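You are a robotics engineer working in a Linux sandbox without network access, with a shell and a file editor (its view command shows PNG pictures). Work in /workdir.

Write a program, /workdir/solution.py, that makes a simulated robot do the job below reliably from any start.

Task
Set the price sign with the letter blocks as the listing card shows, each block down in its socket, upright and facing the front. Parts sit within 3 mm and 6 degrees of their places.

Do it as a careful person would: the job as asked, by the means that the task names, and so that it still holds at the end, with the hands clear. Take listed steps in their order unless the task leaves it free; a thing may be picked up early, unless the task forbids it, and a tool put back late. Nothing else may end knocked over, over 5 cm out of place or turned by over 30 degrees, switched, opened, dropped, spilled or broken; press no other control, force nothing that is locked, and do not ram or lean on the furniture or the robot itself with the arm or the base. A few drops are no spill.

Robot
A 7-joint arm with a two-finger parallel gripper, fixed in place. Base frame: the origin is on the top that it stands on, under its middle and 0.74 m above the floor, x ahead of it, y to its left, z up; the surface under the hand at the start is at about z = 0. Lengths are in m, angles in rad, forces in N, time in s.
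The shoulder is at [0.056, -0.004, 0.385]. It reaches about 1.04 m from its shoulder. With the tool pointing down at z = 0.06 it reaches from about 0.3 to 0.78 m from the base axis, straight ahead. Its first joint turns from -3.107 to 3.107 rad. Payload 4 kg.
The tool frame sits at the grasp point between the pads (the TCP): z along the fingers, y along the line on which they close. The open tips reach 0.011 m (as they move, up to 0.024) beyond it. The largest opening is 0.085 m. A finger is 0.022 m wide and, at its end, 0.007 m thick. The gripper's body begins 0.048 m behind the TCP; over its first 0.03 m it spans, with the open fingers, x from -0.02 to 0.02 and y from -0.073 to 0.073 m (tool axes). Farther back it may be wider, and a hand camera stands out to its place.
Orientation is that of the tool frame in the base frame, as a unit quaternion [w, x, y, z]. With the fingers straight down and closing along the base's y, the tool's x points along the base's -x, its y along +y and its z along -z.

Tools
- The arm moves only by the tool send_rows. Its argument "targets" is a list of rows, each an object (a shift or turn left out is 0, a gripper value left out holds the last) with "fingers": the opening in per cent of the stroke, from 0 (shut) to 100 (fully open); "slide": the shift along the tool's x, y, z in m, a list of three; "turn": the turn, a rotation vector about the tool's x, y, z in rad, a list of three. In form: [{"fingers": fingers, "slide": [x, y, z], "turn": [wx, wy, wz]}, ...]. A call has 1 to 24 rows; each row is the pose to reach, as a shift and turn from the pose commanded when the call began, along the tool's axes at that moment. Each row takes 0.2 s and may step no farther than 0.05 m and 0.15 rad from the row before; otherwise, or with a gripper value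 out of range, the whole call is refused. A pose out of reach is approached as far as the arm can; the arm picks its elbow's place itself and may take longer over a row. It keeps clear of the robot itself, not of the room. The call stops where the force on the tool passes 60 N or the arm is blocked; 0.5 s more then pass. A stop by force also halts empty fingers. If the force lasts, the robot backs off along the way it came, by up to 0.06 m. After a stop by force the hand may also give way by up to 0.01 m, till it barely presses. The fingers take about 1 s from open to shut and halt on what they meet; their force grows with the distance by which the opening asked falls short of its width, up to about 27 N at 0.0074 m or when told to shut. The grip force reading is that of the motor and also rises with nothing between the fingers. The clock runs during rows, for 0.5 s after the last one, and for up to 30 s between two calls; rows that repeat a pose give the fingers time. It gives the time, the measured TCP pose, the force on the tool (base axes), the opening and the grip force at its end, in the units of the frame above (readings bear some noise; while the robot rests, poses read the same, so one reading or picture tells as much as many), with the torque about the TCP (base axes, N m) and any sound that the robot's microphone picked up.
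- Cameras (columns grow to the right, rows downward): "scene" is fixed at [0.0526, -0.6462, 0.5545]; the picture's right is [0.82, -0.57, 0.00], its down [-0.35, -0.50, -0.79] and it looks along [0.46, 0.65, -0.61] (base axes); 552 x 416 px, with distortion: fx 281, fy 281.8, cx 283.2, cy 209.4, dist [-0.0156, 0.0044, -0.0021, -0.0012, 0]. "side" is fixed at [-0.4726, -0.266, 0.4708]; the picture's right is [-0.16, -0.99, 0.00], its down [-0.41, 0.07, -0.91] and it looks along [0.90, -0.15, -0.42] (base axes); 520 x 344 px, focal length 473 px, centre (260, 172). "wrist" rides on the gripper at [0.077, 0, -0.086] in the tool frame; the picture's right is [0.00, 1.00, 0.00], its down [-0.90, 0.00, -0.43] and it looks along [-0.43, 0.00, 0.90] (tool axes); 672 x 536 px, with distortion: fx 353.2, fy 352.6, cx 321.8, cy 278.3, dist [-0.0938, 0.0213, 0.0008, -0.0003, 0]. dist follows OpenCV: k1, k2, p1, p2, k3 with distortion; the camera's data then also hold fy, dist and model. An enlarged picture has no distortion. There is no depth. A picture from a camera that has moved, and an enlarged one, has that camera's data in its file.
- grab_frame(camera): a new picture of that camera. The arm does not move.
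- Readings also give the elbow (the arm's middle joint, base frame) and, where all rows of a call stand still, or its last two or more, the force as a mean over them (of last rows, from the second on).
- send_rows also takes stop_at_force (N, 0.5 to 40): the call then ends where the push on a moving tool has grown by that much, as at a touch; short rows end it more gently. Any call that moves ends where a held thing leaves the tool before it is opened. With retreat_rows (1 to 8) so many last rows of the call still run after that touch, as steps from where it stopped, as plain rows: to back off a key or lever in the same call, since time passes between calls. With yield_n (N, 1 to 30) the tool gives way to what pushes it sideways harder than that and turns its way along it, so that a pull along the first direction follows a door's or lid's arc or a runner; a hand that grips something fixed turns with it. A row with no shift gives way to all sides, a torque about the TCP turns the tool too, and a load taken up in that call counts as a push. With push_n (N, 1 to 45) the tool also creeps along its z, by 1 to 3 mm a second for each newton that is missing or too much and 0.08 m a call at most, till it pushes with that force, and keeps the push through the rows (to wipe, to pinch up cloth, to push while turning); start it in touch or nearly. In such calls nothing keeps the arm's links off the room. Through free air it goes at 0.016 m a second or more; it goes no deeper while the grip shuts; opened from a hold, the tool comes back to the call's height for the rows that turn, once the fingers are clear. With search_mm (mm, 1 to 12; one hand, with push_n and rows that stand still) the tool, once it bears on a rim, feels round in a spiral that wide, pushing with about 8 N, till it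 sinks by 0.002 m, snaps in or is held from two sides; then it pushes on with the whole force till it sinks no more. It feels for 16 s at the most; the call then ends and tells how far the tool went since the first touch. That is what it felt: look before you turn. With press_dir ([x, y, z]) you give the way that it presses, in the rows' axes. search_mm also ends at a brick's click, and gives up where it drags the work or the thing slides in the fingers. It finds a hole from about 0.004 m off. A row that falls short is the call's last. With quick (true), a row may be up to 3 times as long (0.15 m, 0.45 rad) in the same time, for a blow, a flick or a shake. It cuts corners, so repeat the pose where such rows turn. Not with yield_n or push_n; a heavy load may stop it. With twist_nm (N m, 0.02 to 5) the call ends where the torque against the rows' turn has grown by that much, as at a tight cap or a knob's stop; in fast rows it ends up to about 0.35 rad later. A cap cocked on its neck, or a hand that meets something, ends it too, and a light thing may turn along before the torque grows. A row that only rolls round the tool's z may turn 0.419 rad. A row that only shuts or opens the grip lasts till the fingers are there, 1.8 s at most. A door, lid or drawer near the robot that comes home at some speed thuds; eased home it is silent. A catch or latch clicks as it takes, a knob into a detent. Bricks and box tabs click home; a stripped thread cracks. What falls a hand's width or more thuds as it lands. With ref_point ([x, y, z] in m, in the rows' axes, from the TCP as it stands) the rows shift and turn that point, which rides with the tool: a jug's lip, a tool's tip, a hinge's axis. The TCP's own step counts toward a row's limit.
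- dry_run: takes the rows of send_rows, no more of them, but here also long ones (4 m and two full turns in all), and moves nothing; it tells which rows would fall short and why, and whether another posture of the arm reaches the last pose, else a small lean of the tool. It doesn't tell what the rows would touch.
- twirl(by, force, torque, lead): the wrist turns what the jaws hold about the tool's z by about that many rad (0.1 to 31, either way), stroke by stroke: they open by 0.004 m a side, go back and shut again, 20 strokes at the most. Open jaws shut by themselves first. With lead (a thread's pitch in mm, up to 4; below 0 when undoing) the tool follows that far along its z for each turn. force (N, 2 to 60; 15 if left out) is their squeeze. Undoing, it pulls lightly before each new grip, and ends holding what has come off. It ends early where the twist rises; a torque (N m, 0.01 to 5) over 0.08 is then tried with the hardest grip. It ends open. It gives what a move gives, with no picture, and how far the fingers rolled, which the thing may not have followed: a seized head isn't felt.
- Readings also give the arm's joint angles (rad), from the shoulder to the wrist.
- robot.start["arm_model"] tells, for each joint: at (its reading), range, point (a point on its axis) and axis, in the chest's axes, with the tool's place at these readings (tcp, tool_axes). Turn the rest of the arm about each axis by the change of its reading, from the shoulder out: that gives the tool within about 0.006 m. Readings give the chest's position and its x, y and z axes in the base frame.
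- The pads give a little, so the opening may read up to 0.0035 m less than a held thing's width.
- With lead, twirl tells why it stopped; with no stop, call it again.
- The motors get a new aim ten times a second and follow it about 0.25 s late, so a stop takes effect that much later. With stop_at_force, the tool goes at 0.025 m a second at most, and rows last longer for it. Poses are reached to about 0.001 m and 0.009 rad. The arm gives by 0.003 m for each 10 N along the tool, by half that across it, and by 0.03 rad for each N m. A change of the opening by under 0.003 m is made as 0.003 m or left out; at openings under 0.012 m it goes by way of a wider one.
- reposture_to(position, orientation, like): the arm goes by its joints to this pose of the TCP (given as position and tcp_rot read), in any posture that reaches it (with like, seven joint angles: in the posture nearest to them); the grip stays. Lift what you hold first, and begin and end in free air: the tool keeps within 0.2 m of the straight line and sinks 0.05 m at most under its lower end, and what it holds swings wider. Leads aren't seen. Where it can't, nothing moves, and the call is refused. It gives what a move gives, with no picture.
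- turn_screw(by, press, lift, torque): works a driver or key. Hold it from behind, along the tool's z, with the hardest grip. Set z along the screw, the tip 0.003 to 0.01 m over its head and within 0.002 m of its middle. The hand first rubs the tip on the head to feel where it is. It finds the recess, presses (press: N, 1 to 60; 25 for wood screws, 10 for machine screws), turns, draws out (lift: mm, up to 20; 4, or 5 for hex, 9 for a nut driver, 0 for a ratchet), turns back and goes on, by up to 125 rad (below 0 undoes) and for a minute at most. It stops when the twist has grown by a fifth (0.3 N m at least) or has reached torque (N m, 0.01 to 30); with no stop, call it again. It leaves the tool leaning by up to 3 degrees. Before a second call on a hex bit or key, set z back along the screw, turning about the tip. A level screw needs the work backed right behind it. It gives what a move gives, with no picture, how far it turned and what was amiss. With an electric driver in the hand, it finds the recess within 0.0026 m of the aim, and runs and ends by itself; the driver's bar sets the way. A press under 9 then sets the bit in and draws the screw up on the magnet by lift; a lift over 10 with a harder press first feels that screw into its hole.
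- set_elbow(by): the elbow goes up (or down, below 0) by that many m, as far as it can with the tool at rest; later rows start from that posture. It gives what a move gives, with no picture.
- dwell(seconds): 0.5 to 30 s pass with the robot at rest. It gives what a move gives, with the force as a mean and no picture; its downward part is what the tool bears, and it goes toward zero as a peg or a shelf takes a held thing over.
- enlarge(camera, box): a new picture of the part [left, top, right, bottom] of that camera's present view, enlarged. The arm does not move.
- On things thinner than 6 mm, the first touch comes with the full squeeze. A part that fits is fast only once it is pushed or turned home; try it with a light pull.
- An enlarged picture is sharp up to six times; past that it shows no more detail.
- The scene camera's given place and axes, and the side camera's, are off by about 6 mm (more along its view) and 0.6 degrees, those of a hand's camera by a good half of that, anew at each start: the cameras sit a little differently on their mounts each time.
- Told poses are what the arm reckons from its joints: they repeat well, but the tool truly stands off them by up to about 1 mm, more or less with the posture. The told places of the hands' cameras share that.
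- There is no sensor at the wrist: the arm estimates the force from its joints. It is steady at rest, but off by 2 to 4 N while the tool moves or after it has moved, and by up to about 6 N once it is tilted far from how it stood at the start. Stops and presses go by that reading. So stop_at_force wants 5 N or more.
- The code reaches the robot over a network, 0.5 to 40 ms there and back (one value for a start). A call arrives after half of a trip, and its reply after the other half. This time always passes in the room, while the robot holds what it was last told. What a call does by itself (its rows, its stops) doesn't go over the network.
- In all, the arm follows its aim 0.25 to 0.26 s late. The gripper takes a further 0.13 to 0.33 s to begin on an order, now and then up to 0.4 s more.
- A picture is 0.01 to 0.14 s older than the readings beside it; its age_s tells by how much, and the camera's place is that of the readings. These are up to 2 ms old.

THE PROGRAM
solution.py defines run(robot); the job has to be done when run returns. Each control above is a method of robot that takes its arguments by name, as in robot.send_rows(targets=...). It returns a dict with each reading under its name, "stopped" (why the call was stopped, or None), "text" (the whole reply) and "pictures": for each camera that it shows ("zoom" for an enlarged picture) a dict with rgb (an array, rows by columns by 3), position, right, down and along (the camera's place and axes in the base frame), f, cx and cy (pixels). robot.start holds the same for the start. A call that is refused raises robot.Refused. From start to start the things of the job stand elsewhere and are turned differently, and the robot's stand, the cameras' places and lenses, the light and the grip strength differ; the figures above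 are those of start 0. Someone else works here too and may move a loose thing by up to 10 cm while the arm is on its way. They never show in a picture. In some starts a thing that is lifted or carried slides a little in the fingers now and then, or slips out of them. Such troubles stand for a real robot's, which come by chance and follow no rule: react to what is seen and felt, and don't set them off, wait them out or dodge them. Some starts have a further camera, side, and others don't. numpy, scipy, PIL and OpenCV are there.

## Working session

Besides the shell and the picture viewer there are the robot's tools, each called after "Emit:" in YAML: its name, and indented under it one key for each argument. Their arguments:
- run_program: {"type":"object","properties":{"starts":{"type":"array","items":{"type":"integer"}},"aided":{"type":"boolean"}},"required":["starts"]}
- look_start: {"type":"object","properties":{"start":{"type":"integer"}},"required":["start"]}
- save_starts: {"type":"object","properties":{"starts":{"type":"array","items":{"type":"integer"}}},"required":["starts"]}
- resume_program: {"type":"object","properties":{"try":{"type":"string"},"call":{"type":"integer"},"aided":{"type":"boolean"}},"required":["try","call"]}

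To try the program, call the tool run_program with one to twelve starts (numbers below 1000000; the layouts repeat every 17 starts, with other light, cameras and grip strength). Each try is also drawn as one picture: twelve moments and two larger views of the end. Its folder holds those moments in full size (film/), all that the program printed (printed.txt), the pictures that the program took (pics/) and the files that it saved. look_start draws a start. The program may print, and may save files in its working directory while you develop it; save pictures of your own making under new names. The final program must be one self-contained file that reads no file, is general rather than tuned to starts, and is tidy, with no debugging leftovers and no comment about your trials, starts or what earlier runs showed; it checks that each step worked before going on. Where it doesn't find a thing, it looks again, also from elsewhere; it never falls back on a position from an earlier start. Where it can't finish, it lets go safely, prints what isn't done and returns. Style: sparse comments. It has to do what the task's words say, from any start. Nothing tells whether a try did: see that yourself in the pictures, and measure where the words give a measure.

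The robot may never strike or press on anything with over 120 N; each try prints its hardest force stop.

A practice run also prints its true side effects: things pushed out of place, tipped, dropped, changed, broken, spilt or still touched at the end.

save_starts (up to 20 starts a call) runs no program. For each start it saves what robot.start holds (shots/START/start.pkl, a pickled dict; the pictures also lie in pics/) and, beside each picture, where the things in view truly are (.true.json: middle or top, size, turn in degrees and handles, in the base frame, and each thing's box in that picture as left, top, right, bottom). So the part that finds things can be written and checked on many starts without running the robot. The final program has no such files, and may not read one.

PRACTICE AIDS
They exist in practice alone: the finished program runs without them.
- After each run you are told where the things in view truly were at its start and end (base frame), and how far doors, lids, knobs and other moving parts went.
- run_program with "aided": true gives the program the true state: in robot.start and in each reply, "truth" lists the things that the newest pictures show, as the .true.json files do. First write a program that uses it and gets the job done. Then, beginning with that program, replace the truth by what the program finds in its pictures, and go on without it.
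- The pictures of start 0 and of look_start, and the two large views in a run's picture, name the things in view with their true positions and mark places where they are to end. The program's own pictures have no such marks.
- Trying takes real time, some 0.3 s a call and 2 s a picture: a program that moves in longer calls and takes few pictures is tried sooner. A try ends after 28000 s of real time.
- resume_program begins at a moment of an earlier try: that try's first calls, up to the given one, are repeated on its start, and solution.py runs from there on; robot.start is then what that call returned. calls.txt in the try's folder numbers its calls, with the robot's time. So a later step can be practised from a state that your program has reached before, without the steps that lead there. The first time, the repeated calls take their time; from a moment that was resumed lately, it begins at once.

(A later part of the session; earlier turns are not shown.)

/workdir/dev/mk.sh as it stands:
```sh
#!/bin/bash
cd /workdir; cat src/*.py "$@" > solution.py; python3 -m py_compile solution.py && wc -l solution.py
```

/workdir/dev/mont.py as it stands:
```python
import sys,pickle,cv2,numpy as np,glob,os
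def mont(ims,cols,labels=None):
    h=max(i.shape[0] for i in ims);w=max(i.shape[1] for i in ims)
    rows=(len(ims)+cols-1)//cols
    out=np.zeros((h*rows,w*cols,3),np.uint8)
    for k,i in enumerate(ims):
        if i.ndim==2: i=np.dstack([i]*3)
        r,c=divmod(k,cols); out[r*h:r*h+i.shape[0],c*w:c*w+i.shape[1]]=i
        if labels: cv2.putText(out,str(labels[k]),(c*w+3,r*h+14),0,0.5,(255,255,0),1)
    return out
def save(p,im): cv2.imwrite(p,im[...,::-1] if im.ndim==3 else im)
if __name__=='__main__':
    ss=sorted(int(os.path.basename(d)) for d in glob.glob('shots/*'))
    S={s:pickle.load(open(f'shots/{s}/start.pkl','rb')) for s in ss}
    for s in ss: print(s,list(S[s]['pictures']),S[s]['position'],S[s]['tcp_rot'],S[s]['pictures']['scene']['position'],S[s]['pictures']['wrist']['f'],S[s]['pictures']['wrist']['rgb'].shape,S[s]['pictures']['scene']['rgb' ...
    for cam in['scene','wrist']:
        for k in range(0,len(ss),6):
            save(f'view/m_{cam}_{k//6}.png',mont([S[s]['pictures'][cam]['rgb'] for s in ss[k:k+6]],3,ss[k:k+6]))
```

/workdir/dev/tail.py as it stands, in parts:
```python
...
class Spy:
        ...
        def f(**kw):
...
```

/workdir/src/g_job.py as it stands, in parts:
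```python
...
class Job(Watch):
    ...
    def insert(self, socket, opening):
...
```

```bash
cd /workdir; ls runs/023_start31/pics | sort -n | awk -F_ '$1>195 && $1<240' | grep png | tr '\n' ' '; python3 - <<'EOF'
import sys,glob; sys.path.insert(0,'dev')
from mont import *
import cv2
fs=sorted([f for f in glob.glob('runs/023_start31/pics/*.png') if 208<int(f.split('/')[-1].split('_')[0])<238])
ims=[cv2.resize(cv2.imread(f)[...,::-1],(480,380)) for f in fs]
save('view/m.png',mont(ims,4,[f.split('/')[-1] for f in fs]))
EOF
```

```text
198_zoom.png 203_zoom.png 206_zoom.png 209_zoom.png 213_zoom.png 217_zoom.png 221_zoom.png 225_zoom.png 229_zoom.png 233_wrist.png 237_zoom.png 
```

View /workdir/view/m.png

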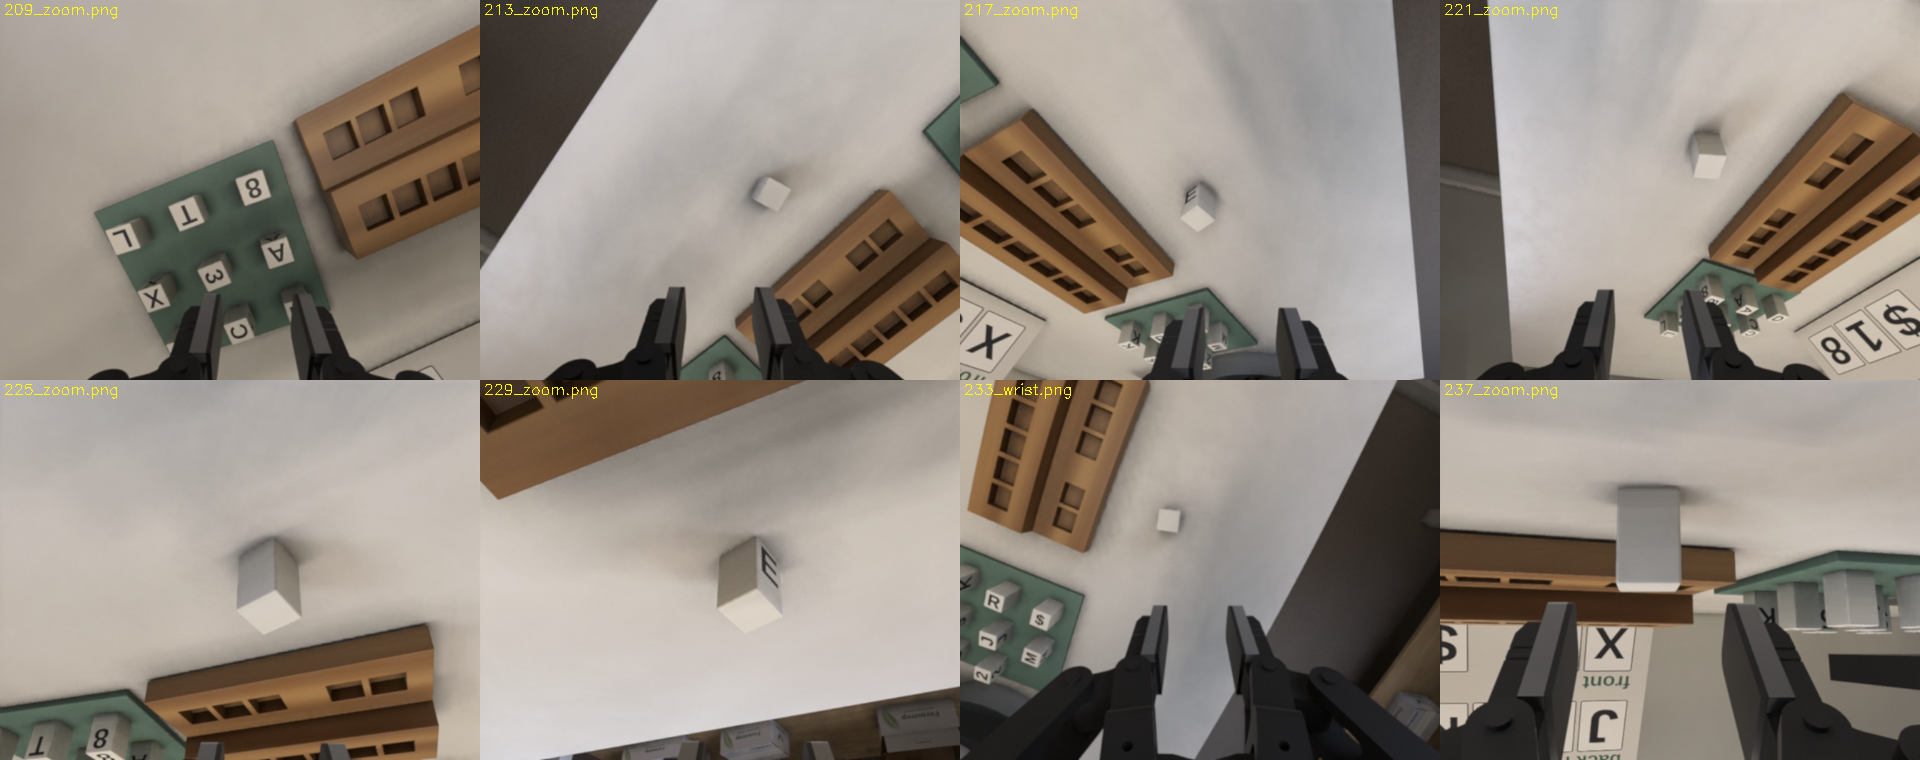

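```bash
cd /workdir; python3 - <<'EOF'
import sys,glob; sys.path.insert(0,'dev')
from mont import *
import cv2
fs=sorted([f for f in glob.glob('runs/023_start31/pics/*.png') if 240<int(f.split('/')[-1].split('_')[0])<285])[:12]
ims=[cv2.resize(cv2.imread(f)[...,::-1],(400,320)) for f in fs]
save('view/m.png',mont(ims,4,[f.split('/')[-1] for f in fs]))
EOF
```

```text
(no output)
```

View /workdir/view/m.png

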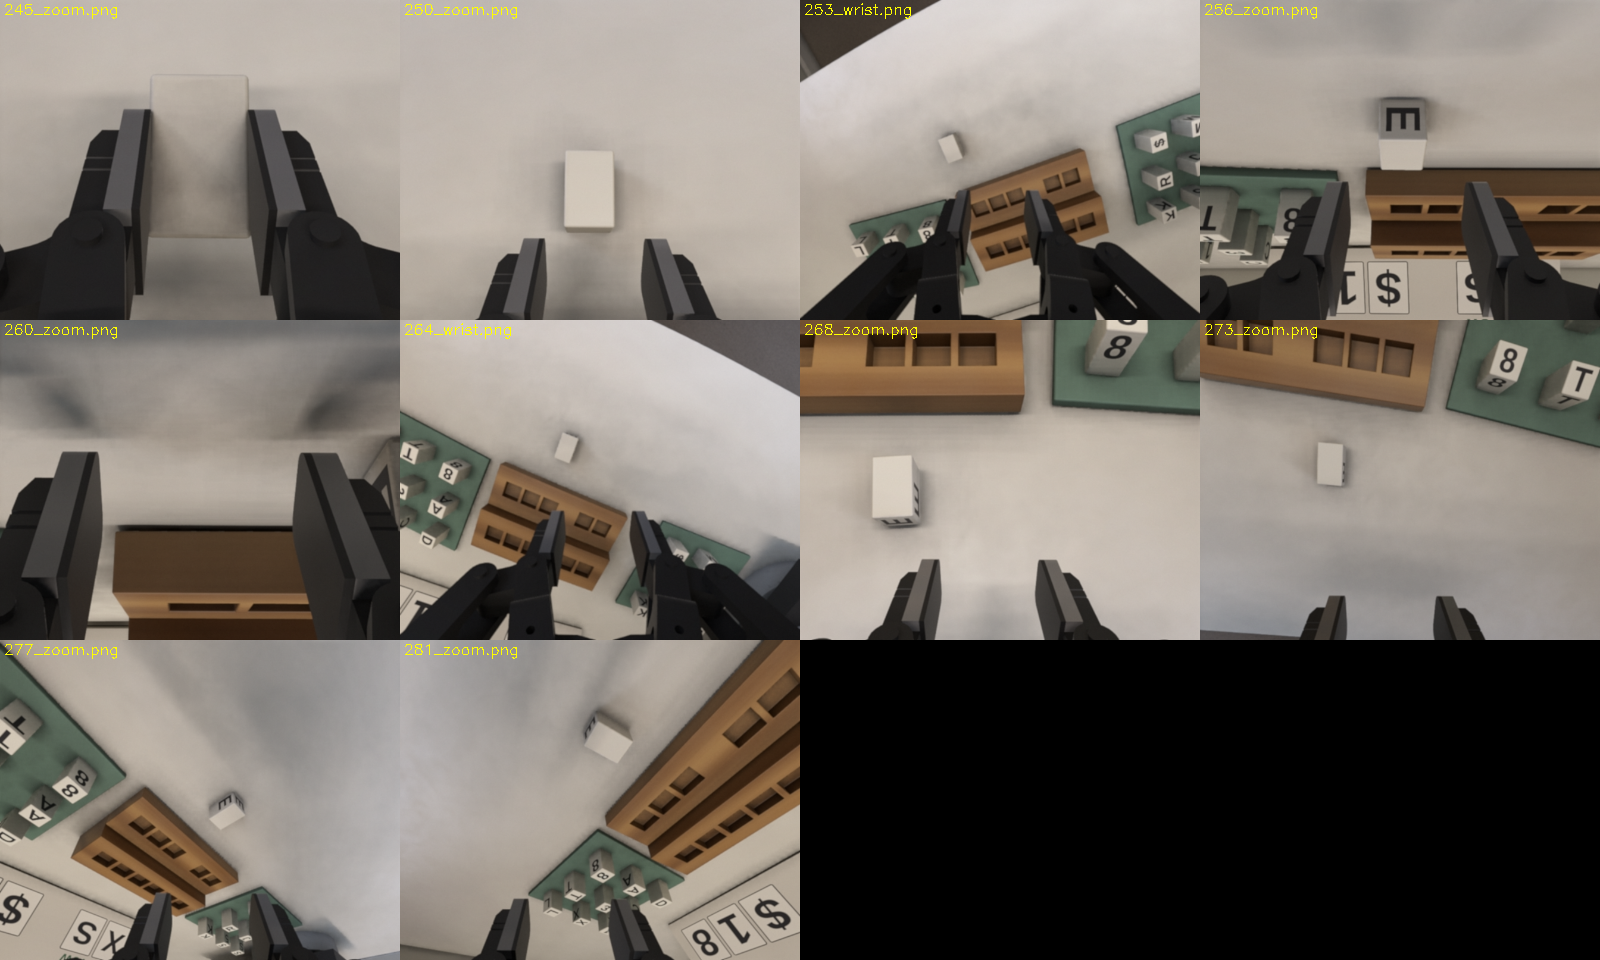

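```bash
cd /workdir; dev/mk.sh; awk 'length>120' solution.py; python3 -m pyflakes solution.py 2>&1 | head; grep -n -E "open\(|pickle|truth|\.json|import " solution.py; grep -n "#" solution.py | grep -v -- "-----"; grep -n "print(" solution.py; cat src/b_view.py
```

```text
1925 solution.py
python3.13: No module named pyflakes
2:import copy
3:import functools
4:import itertools
5:from collections import Counter, namedtuple
7:import cv2
8:import numpy as np
9:from scipy.spatial.transform import Rotation
13:# Part sizes in m. Blocks and sign have x to the right, y to the back and z up.
531:# A block's faces as seen from outside: pose and half height. Its top and its front bear the glyph.
644:    # One picture tells little about depth and swing, so they count only where they are plain.
1525:                # A fallen block that hides its glyphs is taken for the lost one until it has been moved and read.
1599:        # Closing centres the block and squares it to the pads.
1654:            # Feeling round with a block that is in already would drag the sign along.
1785:        # Whether a lying block can be stood up depends only on where its top points.
1865:            # A spare block that somebody else has shifted stays where it is.
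606:def take_print(view, T):
617:def follow_print(view, T, axes, points, marks):
1598:        self.glyph_print = take_print(view, T)
1615:            T, match = follow_print(view, tool @ self.in_hand, tool[:3, :3], *self.glyph_print)
1910:                print(f"Looking again: {trouble}.")
1919:        print(f"Stopped: {trouble}.")
1923:        print("Not done: a spare block is not back." if row == "spare" else f"Not done: {row} row, place {place + 1}.")
1925:        print("The sign is set as the card shows.")
# ---------------------------------------------------------------- pictures

class View:
    """A picture with its camera; `mount` is the shared correction of the hand camera's place."""

    def __init__(self, picture, mount=None, hand=None):
        self.picture = picture
        self.told = pose(picture["position"], np.stack([picture[k] for k in ("right", "down", "along")], 1))
        self.mount = np.eye(4) if mount is None else mount
        self.hand = NOTHING if hand is None else hand
        self.size = np.array(picture["rgb"].shape[1::-1])
        self.levels = {0: np.log(picture["rgb"].astype(np.float32) + 12)}

    @property
    def camera(self):
        return self.told @ self.mount

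    @property
    def eye(self):
        return self.camera[:3, 3]

    def project(self, points):
        camera, p = self.camera, self.picture
        local = (np.asarray(points) - camera[:3, 3]) @ camera[:3, :3]
        depth = np.maximum(local[..., 2], 1e-4)
        x, y = np.clip(local[..., 0] / depth, -9, 9), np.clip(local[..., 1] / depth, -9, 9)
        if p.get("dist") is not None:
            k1, k2, p1, p2, k3 = p["dist"]
            r2 = np.minimum(x * x + y * y, 3)
            k = 1 + r2 * (k1 + r2 * (k2 + r2 * k3))
            x, y = (x * k + 2 * p1 * x * y + p2 * (r2 + 2 * x * x),
                    y * k + p1 * (r2 + 2 * y * y) + 2 * p2 * x * y)
        return np.stack([p["cx"] + p["f"] * x, p["cy"] + p.get("fy", p["f"]) * y], -1)

    def pixel(self, point):
        """The size of a pixel at that point."""
        camera = self.camera
        return max((point - camera[:3, 3]) @ camera[:3, 2], 0.02) / self.picture["f"]

    def within(self, points, margin=3):
        at = self.project(points)
        return ((at >= margin) & (at < self.size - 1 - margin)).all(-1)

    def sees(self, points, blockers):
        eye = self.eye
        return (self.within(points) & ~hidden(eye, points, self.hand, 0.0008)
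                & ~hidden(eye, points, blockers, -0.0004))

    def sample(self, points, blur=0.0):
        """Log colours at a 2-D grid of points, blurred by about that many pixels."""
        level = round(blur * 2) / 2 if blur < 2 else round(blur)
        if level not in self.levels:
            self.levels[level] = cv2.GaussianBlur(self.levels[0], (0, 0), level)
        at = self.project(points).astype(np.float32)
        return cv2.remap(self.levels[level], at[..., 0], at[..., 1], cv2.INTER_LINEAR,
                         borderMode=cv2.BORDER_REPLICATE)


def grid(T, half_x, half_y, step):
    """Points on the x-y plane of T, laid out like a picture seen from its +z."""
    nx, ny = int(round(half_x / step)), int(round(half_y / step))
    x, y = np.meshgrid(np.arange(-nx, nx + 1) * step, np.arange(ny, -ny - 1, -1) * step)
    return T[:3, 3] + x[..., None] * T[:3, 0] + y[..., None] * T[:3, 1]


def white_of(view):
    """The colour cast, from the bright half of the picture that is near to grey."""
    colours = view.levels[0][::4, ::4].reshape(-1, 3)
    light = colours.mean(1)
    tint = colours - light[:, None]
    plain = (np.ptp(tint, axis=1) < 0.35) & (light > np.median(light) - 0.1)
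    return np.median(tint[plain], 0) if plain.mean() > 0.03 else np.zeros(3)


def is_wood(colours, white, least):
    r, g, b = np.moveaxis(colours - white, -1, 0)
    return (r - b > least) & (r - g > least / 3) & (g - b > least / 3)


def is_green(colours, white):
    r, g, b = np.moveaxis(colours - white, -1, 0)
    return (g - r > 0.12) & (g - b > -0.04)


def is_pale(colours, white, shaded=False):
    r, g, b = np.moveaxis(colours - white, -1, 0)
    warmest, darkest = (0.48, 30) if shaded else (0.22, 42)
    return (g - r < 0.12) & (r - b < warmest) & (g > np.log(darkest))


def patches(view, test, centre, half, step):
    """Areas of a colour on a level plane, largest first: area, pose and half sizes of the bounding rectangle."""
    points = grid(pose(centre), half, half, step)
    mask = test(view.sample(points, 0.5), white_of(view)) & view.within(points, 0)
    mask = cv2.morphologyEx(mask.astype(np.uint8), cv2.MORPH_OPEN, np.ones((3, 3)))
    size = int(0.012 / step) | 1
    mask = cv2.morphologyEx(mask, cv2.MORPH_CLOSE, np.ones((size, size)))
    found = []
    for contour in cv2.findContours(mask, cv2.RETR_EXTERNAL, cv2.CHAIN_APPROX_SIMPLE)[0]:
        x, y = contour[:, 0].T
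        (cx, cy), (w, h), angle = cv2.minAreaRect((points[y, x, :2] * 1000).astype(np.float32))
        if w < h:
            w, h, angle = h, w, angle + 90
        found.append((cv2.contourArea(contour) * step ** 2,
                      pose([cx / 1000, cy / 1000, 0], turn(UP * np.radians(angle))), np.array([w, h]) / 2000))
    return sorted(found, key=lambda f: -f[0])


# ---------------------------------------------------------------- fitting models to edges

def along(starts, ends, count):
    t = np.linspace(0.14, 0.86, count)[None, :, None]
    points = starts[:, None] * (1 - t) + ends[:, None] * t
    return points.reshape(-1, 3), np.repeat(unit(ends - starts), count, 0)


def outline(centre, half_x, half_y):
    starts = centre + np.array([[-1, -1, 0], [1, -1, 0], [1, 1, 0], [-1, 1, 0]]) * [half_x, half_y, 0]
    return starts, np.roll(starts, -1, 0)


def block_edges(T, eye):
    local = carry(inv(T), eye)
    facing = (np.abs(local) - BLOCK) / norm(local) > 0.045
    starts, ends = [], []
    for k in range(3):
        i, j = (k + 1) % 3, (k + 2) % 3
        for si, sj in itertools.product((-1, 1), repeat=2):
            shown = int(facing[i] and si * local[i] > 0) + int(facing[j] and sj * local[j] > 0)
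            if not shown:
                continue
            out, axis = np.zeros(3), np.eye(3)[k]
            out[[i, j]] = si, sj
            middle = out * (BLOCK - BLOCK_ROUNDING)
            normal = unit(out if shown == 2 else np.cross(middle - local, axis))
            middle = middle + normal * np.sign(normal @ out) * BLOCK_ROUNDING
            starts.append(middle - axis * BLOCK[k])
            ends.append(middle + axis * BLOCK[k])
    points, ways = along(np.reshape(starts, (-1, 3)), np.reshape(ends, (-1, 3)), 7)
    return carry(T, points), ways @ T[:3, :3].T, np.zeros(len(points))


def sign_edges(filled=()):
    """The edge model of the sign and the blocks in it: points, directions, and 1 where the left side is darker."""
    parts = [(*along(*outline(socket_mouth(s), RIM, RIM), 5), np.ones(20)) for s in SOCKETS if s not in filled]
    for row, sides in (("back", [1, 2, 3]), ("front", [0, 1, 3])):
        starts, ends = outline(np.array([0, ROW_Y[row], ROW_TOP[row]]), SIGN[0] - 0.0002, SIGN[1] / 2 - 0.0002)
        for k in sides:
            count = 14 if k % 2 else 44
            parts.append((*along(starts[[k]], ends[[k]], count), np.zeros(count)))
    seats = [seat(np.eye(4), s) for s in filled]
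    solid = joined([SIGN_BOXES, *map(block_box, seats)])

    def edges(T, eye):
        eye = carry(inv(T), eye)
        points, ways, dark = map(np.concatenate, zip(*parts, *(block_edges(S, eye) for S in seats)))
        shown = ~hidden(eye, points, solid, -0.0008)
        return carry(T, points[shown]), ways[shown] @ T[:3, :3].T, dark[shown]
    return edges


def match_edges(view, model, T, reach, blockers):
    """For each visible model point: the point, its normal, the offset of the picture's edge and its contrast."""
    points, ways, dark = model(T, view.eye)
    shown = view.sees(points, blockers)
    points, ways, dark = points[shown], ways[shown], dark[shown]
    normals = unit(np.cross(ways, points - view.eye))
    if not len(points):
        return points, normals, np.zeros(0), np.zeros(0)
    pixel = view.pixel(points.mean(0))
    step = max(reach / 14, pixel / 2)
    count = max(int(round(reach / step)), 3) + 2
    steps = np.arange(-count, count + 1) * step
    lines = points[:, None] + normals[:, None] * steps[:, None]
    profile = sum(view.sample(lines + ways[:, None] * t, max(0.8 * step / pixel, 0.5))
                  for t in (-0.0012, -0.0004, 0.0004, 0.0012)) / 4
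    jump = profile[:, 3:] + profile[:, 2:-1] - profile[:, 1:-2] - profile[:, :-3]
    contrast = np.where(dark[:, None] > 0, -jump.mean(2), np.sqrt((jump ** 2).mean(2))) / 2
    at = (steps[1:-2] + steps[2:-1]) / 2
    left, mid, right = contrast[:, :-2], contrast[:, 1:-1], contrast[:, 2:]
    peaks = np.where((mid >= left) & (mid > right), np.maximum(mid, 0), 0)
    best = (np.sqrt(np.minimum(peaks, 0.4)) * np.exp(-(at[1:-1] / (reach + pixel)) ** 2)).argmax(1)
    left, mid, right, peak = (v[np.arange(len(best)), best] for v in (left, mid, right, peaks))
    fine = np.clip(0.5 * (left - right) / np.minimum(left - 2 * mid + right, -1e-6), -0.5, 0.5)
    return points, normals, at[1:-1][best] + fine * step, peak


def robust_solve(J, offsets, contrast, scale, prior, expected):
    weight = np.clip(contrast / 0.06, 0, 1) ** 2 / scale ** 2 / 4
    step = np.zeros(J.shape[1])
    for width in (4, 2, 1, 1):
        w = weight / (1 + ((offsets - J @ step) / (width * scale)) ** 2) ** 2
        step = np.linalg.solve(J.T @ (J * w[:, None]) + np.diag(prior ** -2.0),
                               J.T @ (w * offsets) + expected * prior ** -2.0)
    return step


def nudged(T, step):
    return pose(T[:3, 3] + step[:3], turn(step[3:]) @ T[:3, :3])


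LEVEL = np.array([0.02, 0.02, 1e-6, 1e-6, 1e-6, 0.5])
LEVEL_ANY_HEIGHT = np.array([0.02, 0.02, 0.01, 1e-6, 1e-6, 0.5])
NEARLY_STILL = np.array([0.002, 0.002, 0.001, 1e-6, 1e-6, 0.02])
FREE = np.array([0.02, 0.02, 0.02, 0.5, 0.5, 0.5])


def fit(views, model, T, reaches, blockers, freedom=LEVEL, axes=np.eye(3)):
    """Moves a model onto the pictures' edges. `freedom` is how far it may shift along and turn about `axes`.

    Gives the pose, the share of its visible edges that were found, and their number."""
    moved = np.zeros(6)
    for reach in reaches:
        points, normals, offsets, contrast = (
            np.concatenate(v) for v in zip(*(match_edges(view, model, T, reach, blockers) for view in views)))
        if len(points) < 10:
            return T, 0.0, len(points)
        J = np.hstack([normals @ axes, np.cross(points - T[:3, 3], normals) @ axes])
        step = robust_solve(J, offsets, contrast, max(reach / 4, 0.0002), freedom, -moved)
        moved += step
        T = nudged(T, np.concatenate([axes @ step[:3], axes @ step[3:]]))
    tolerance = max(0.0007, 1.2 * max(view.pixel(T[:3, 3]) for view in views))
    return T, np.mean((np.abs(offsets - J @ step) < tolerance) & (contrast > 0.02)), len(points)


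def calibrate(views, seen, model, sign, mount):
    """From where each view has seen the sign, solves for its pose and, in place, for the hand camera's mount."""
    prior = np.concatenate([LEVEL, [0.01] * 3, [0.01] * 3])
    for reach, scale in ((0.002, 0.01), (0.003, 0.001), (0.002, 0.0007), (0.001, 0.0005), (0.001, 0.0005)):
        rows, offsets, contrast = [], [], []
        for view, T in zip(views, seen):
            points, normals, offset, strength = match_edges(view, model, T, reach, NOTHING)
            axes = view.camera[:3, :3]
            rows.append(np.hstack([normals, np.cross(points - sign[:3, 3], normals),
                                   -normals @ axes, -np.cross(points - view.eye, normals) @ axes]))
            offsets.append(offset + (normals * (points - carry(sign @ inv(T), points))).sum(1))
            contrast.append(strength)
        expected = np.concatenate([np.zeros(6), -mount[:3, 3], -turn_vector(mount[:3, :3])])
        step = robust_solve(*map(np.concatenate, (rows, offsets, contrast)), scale, prior, expected)
        sign = nudged(sign, step[:6])
        seen = [sign] * len(views)
        mount[:] = mount @ pose(step[6:9], turn(step[9:]))
    return sign
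```

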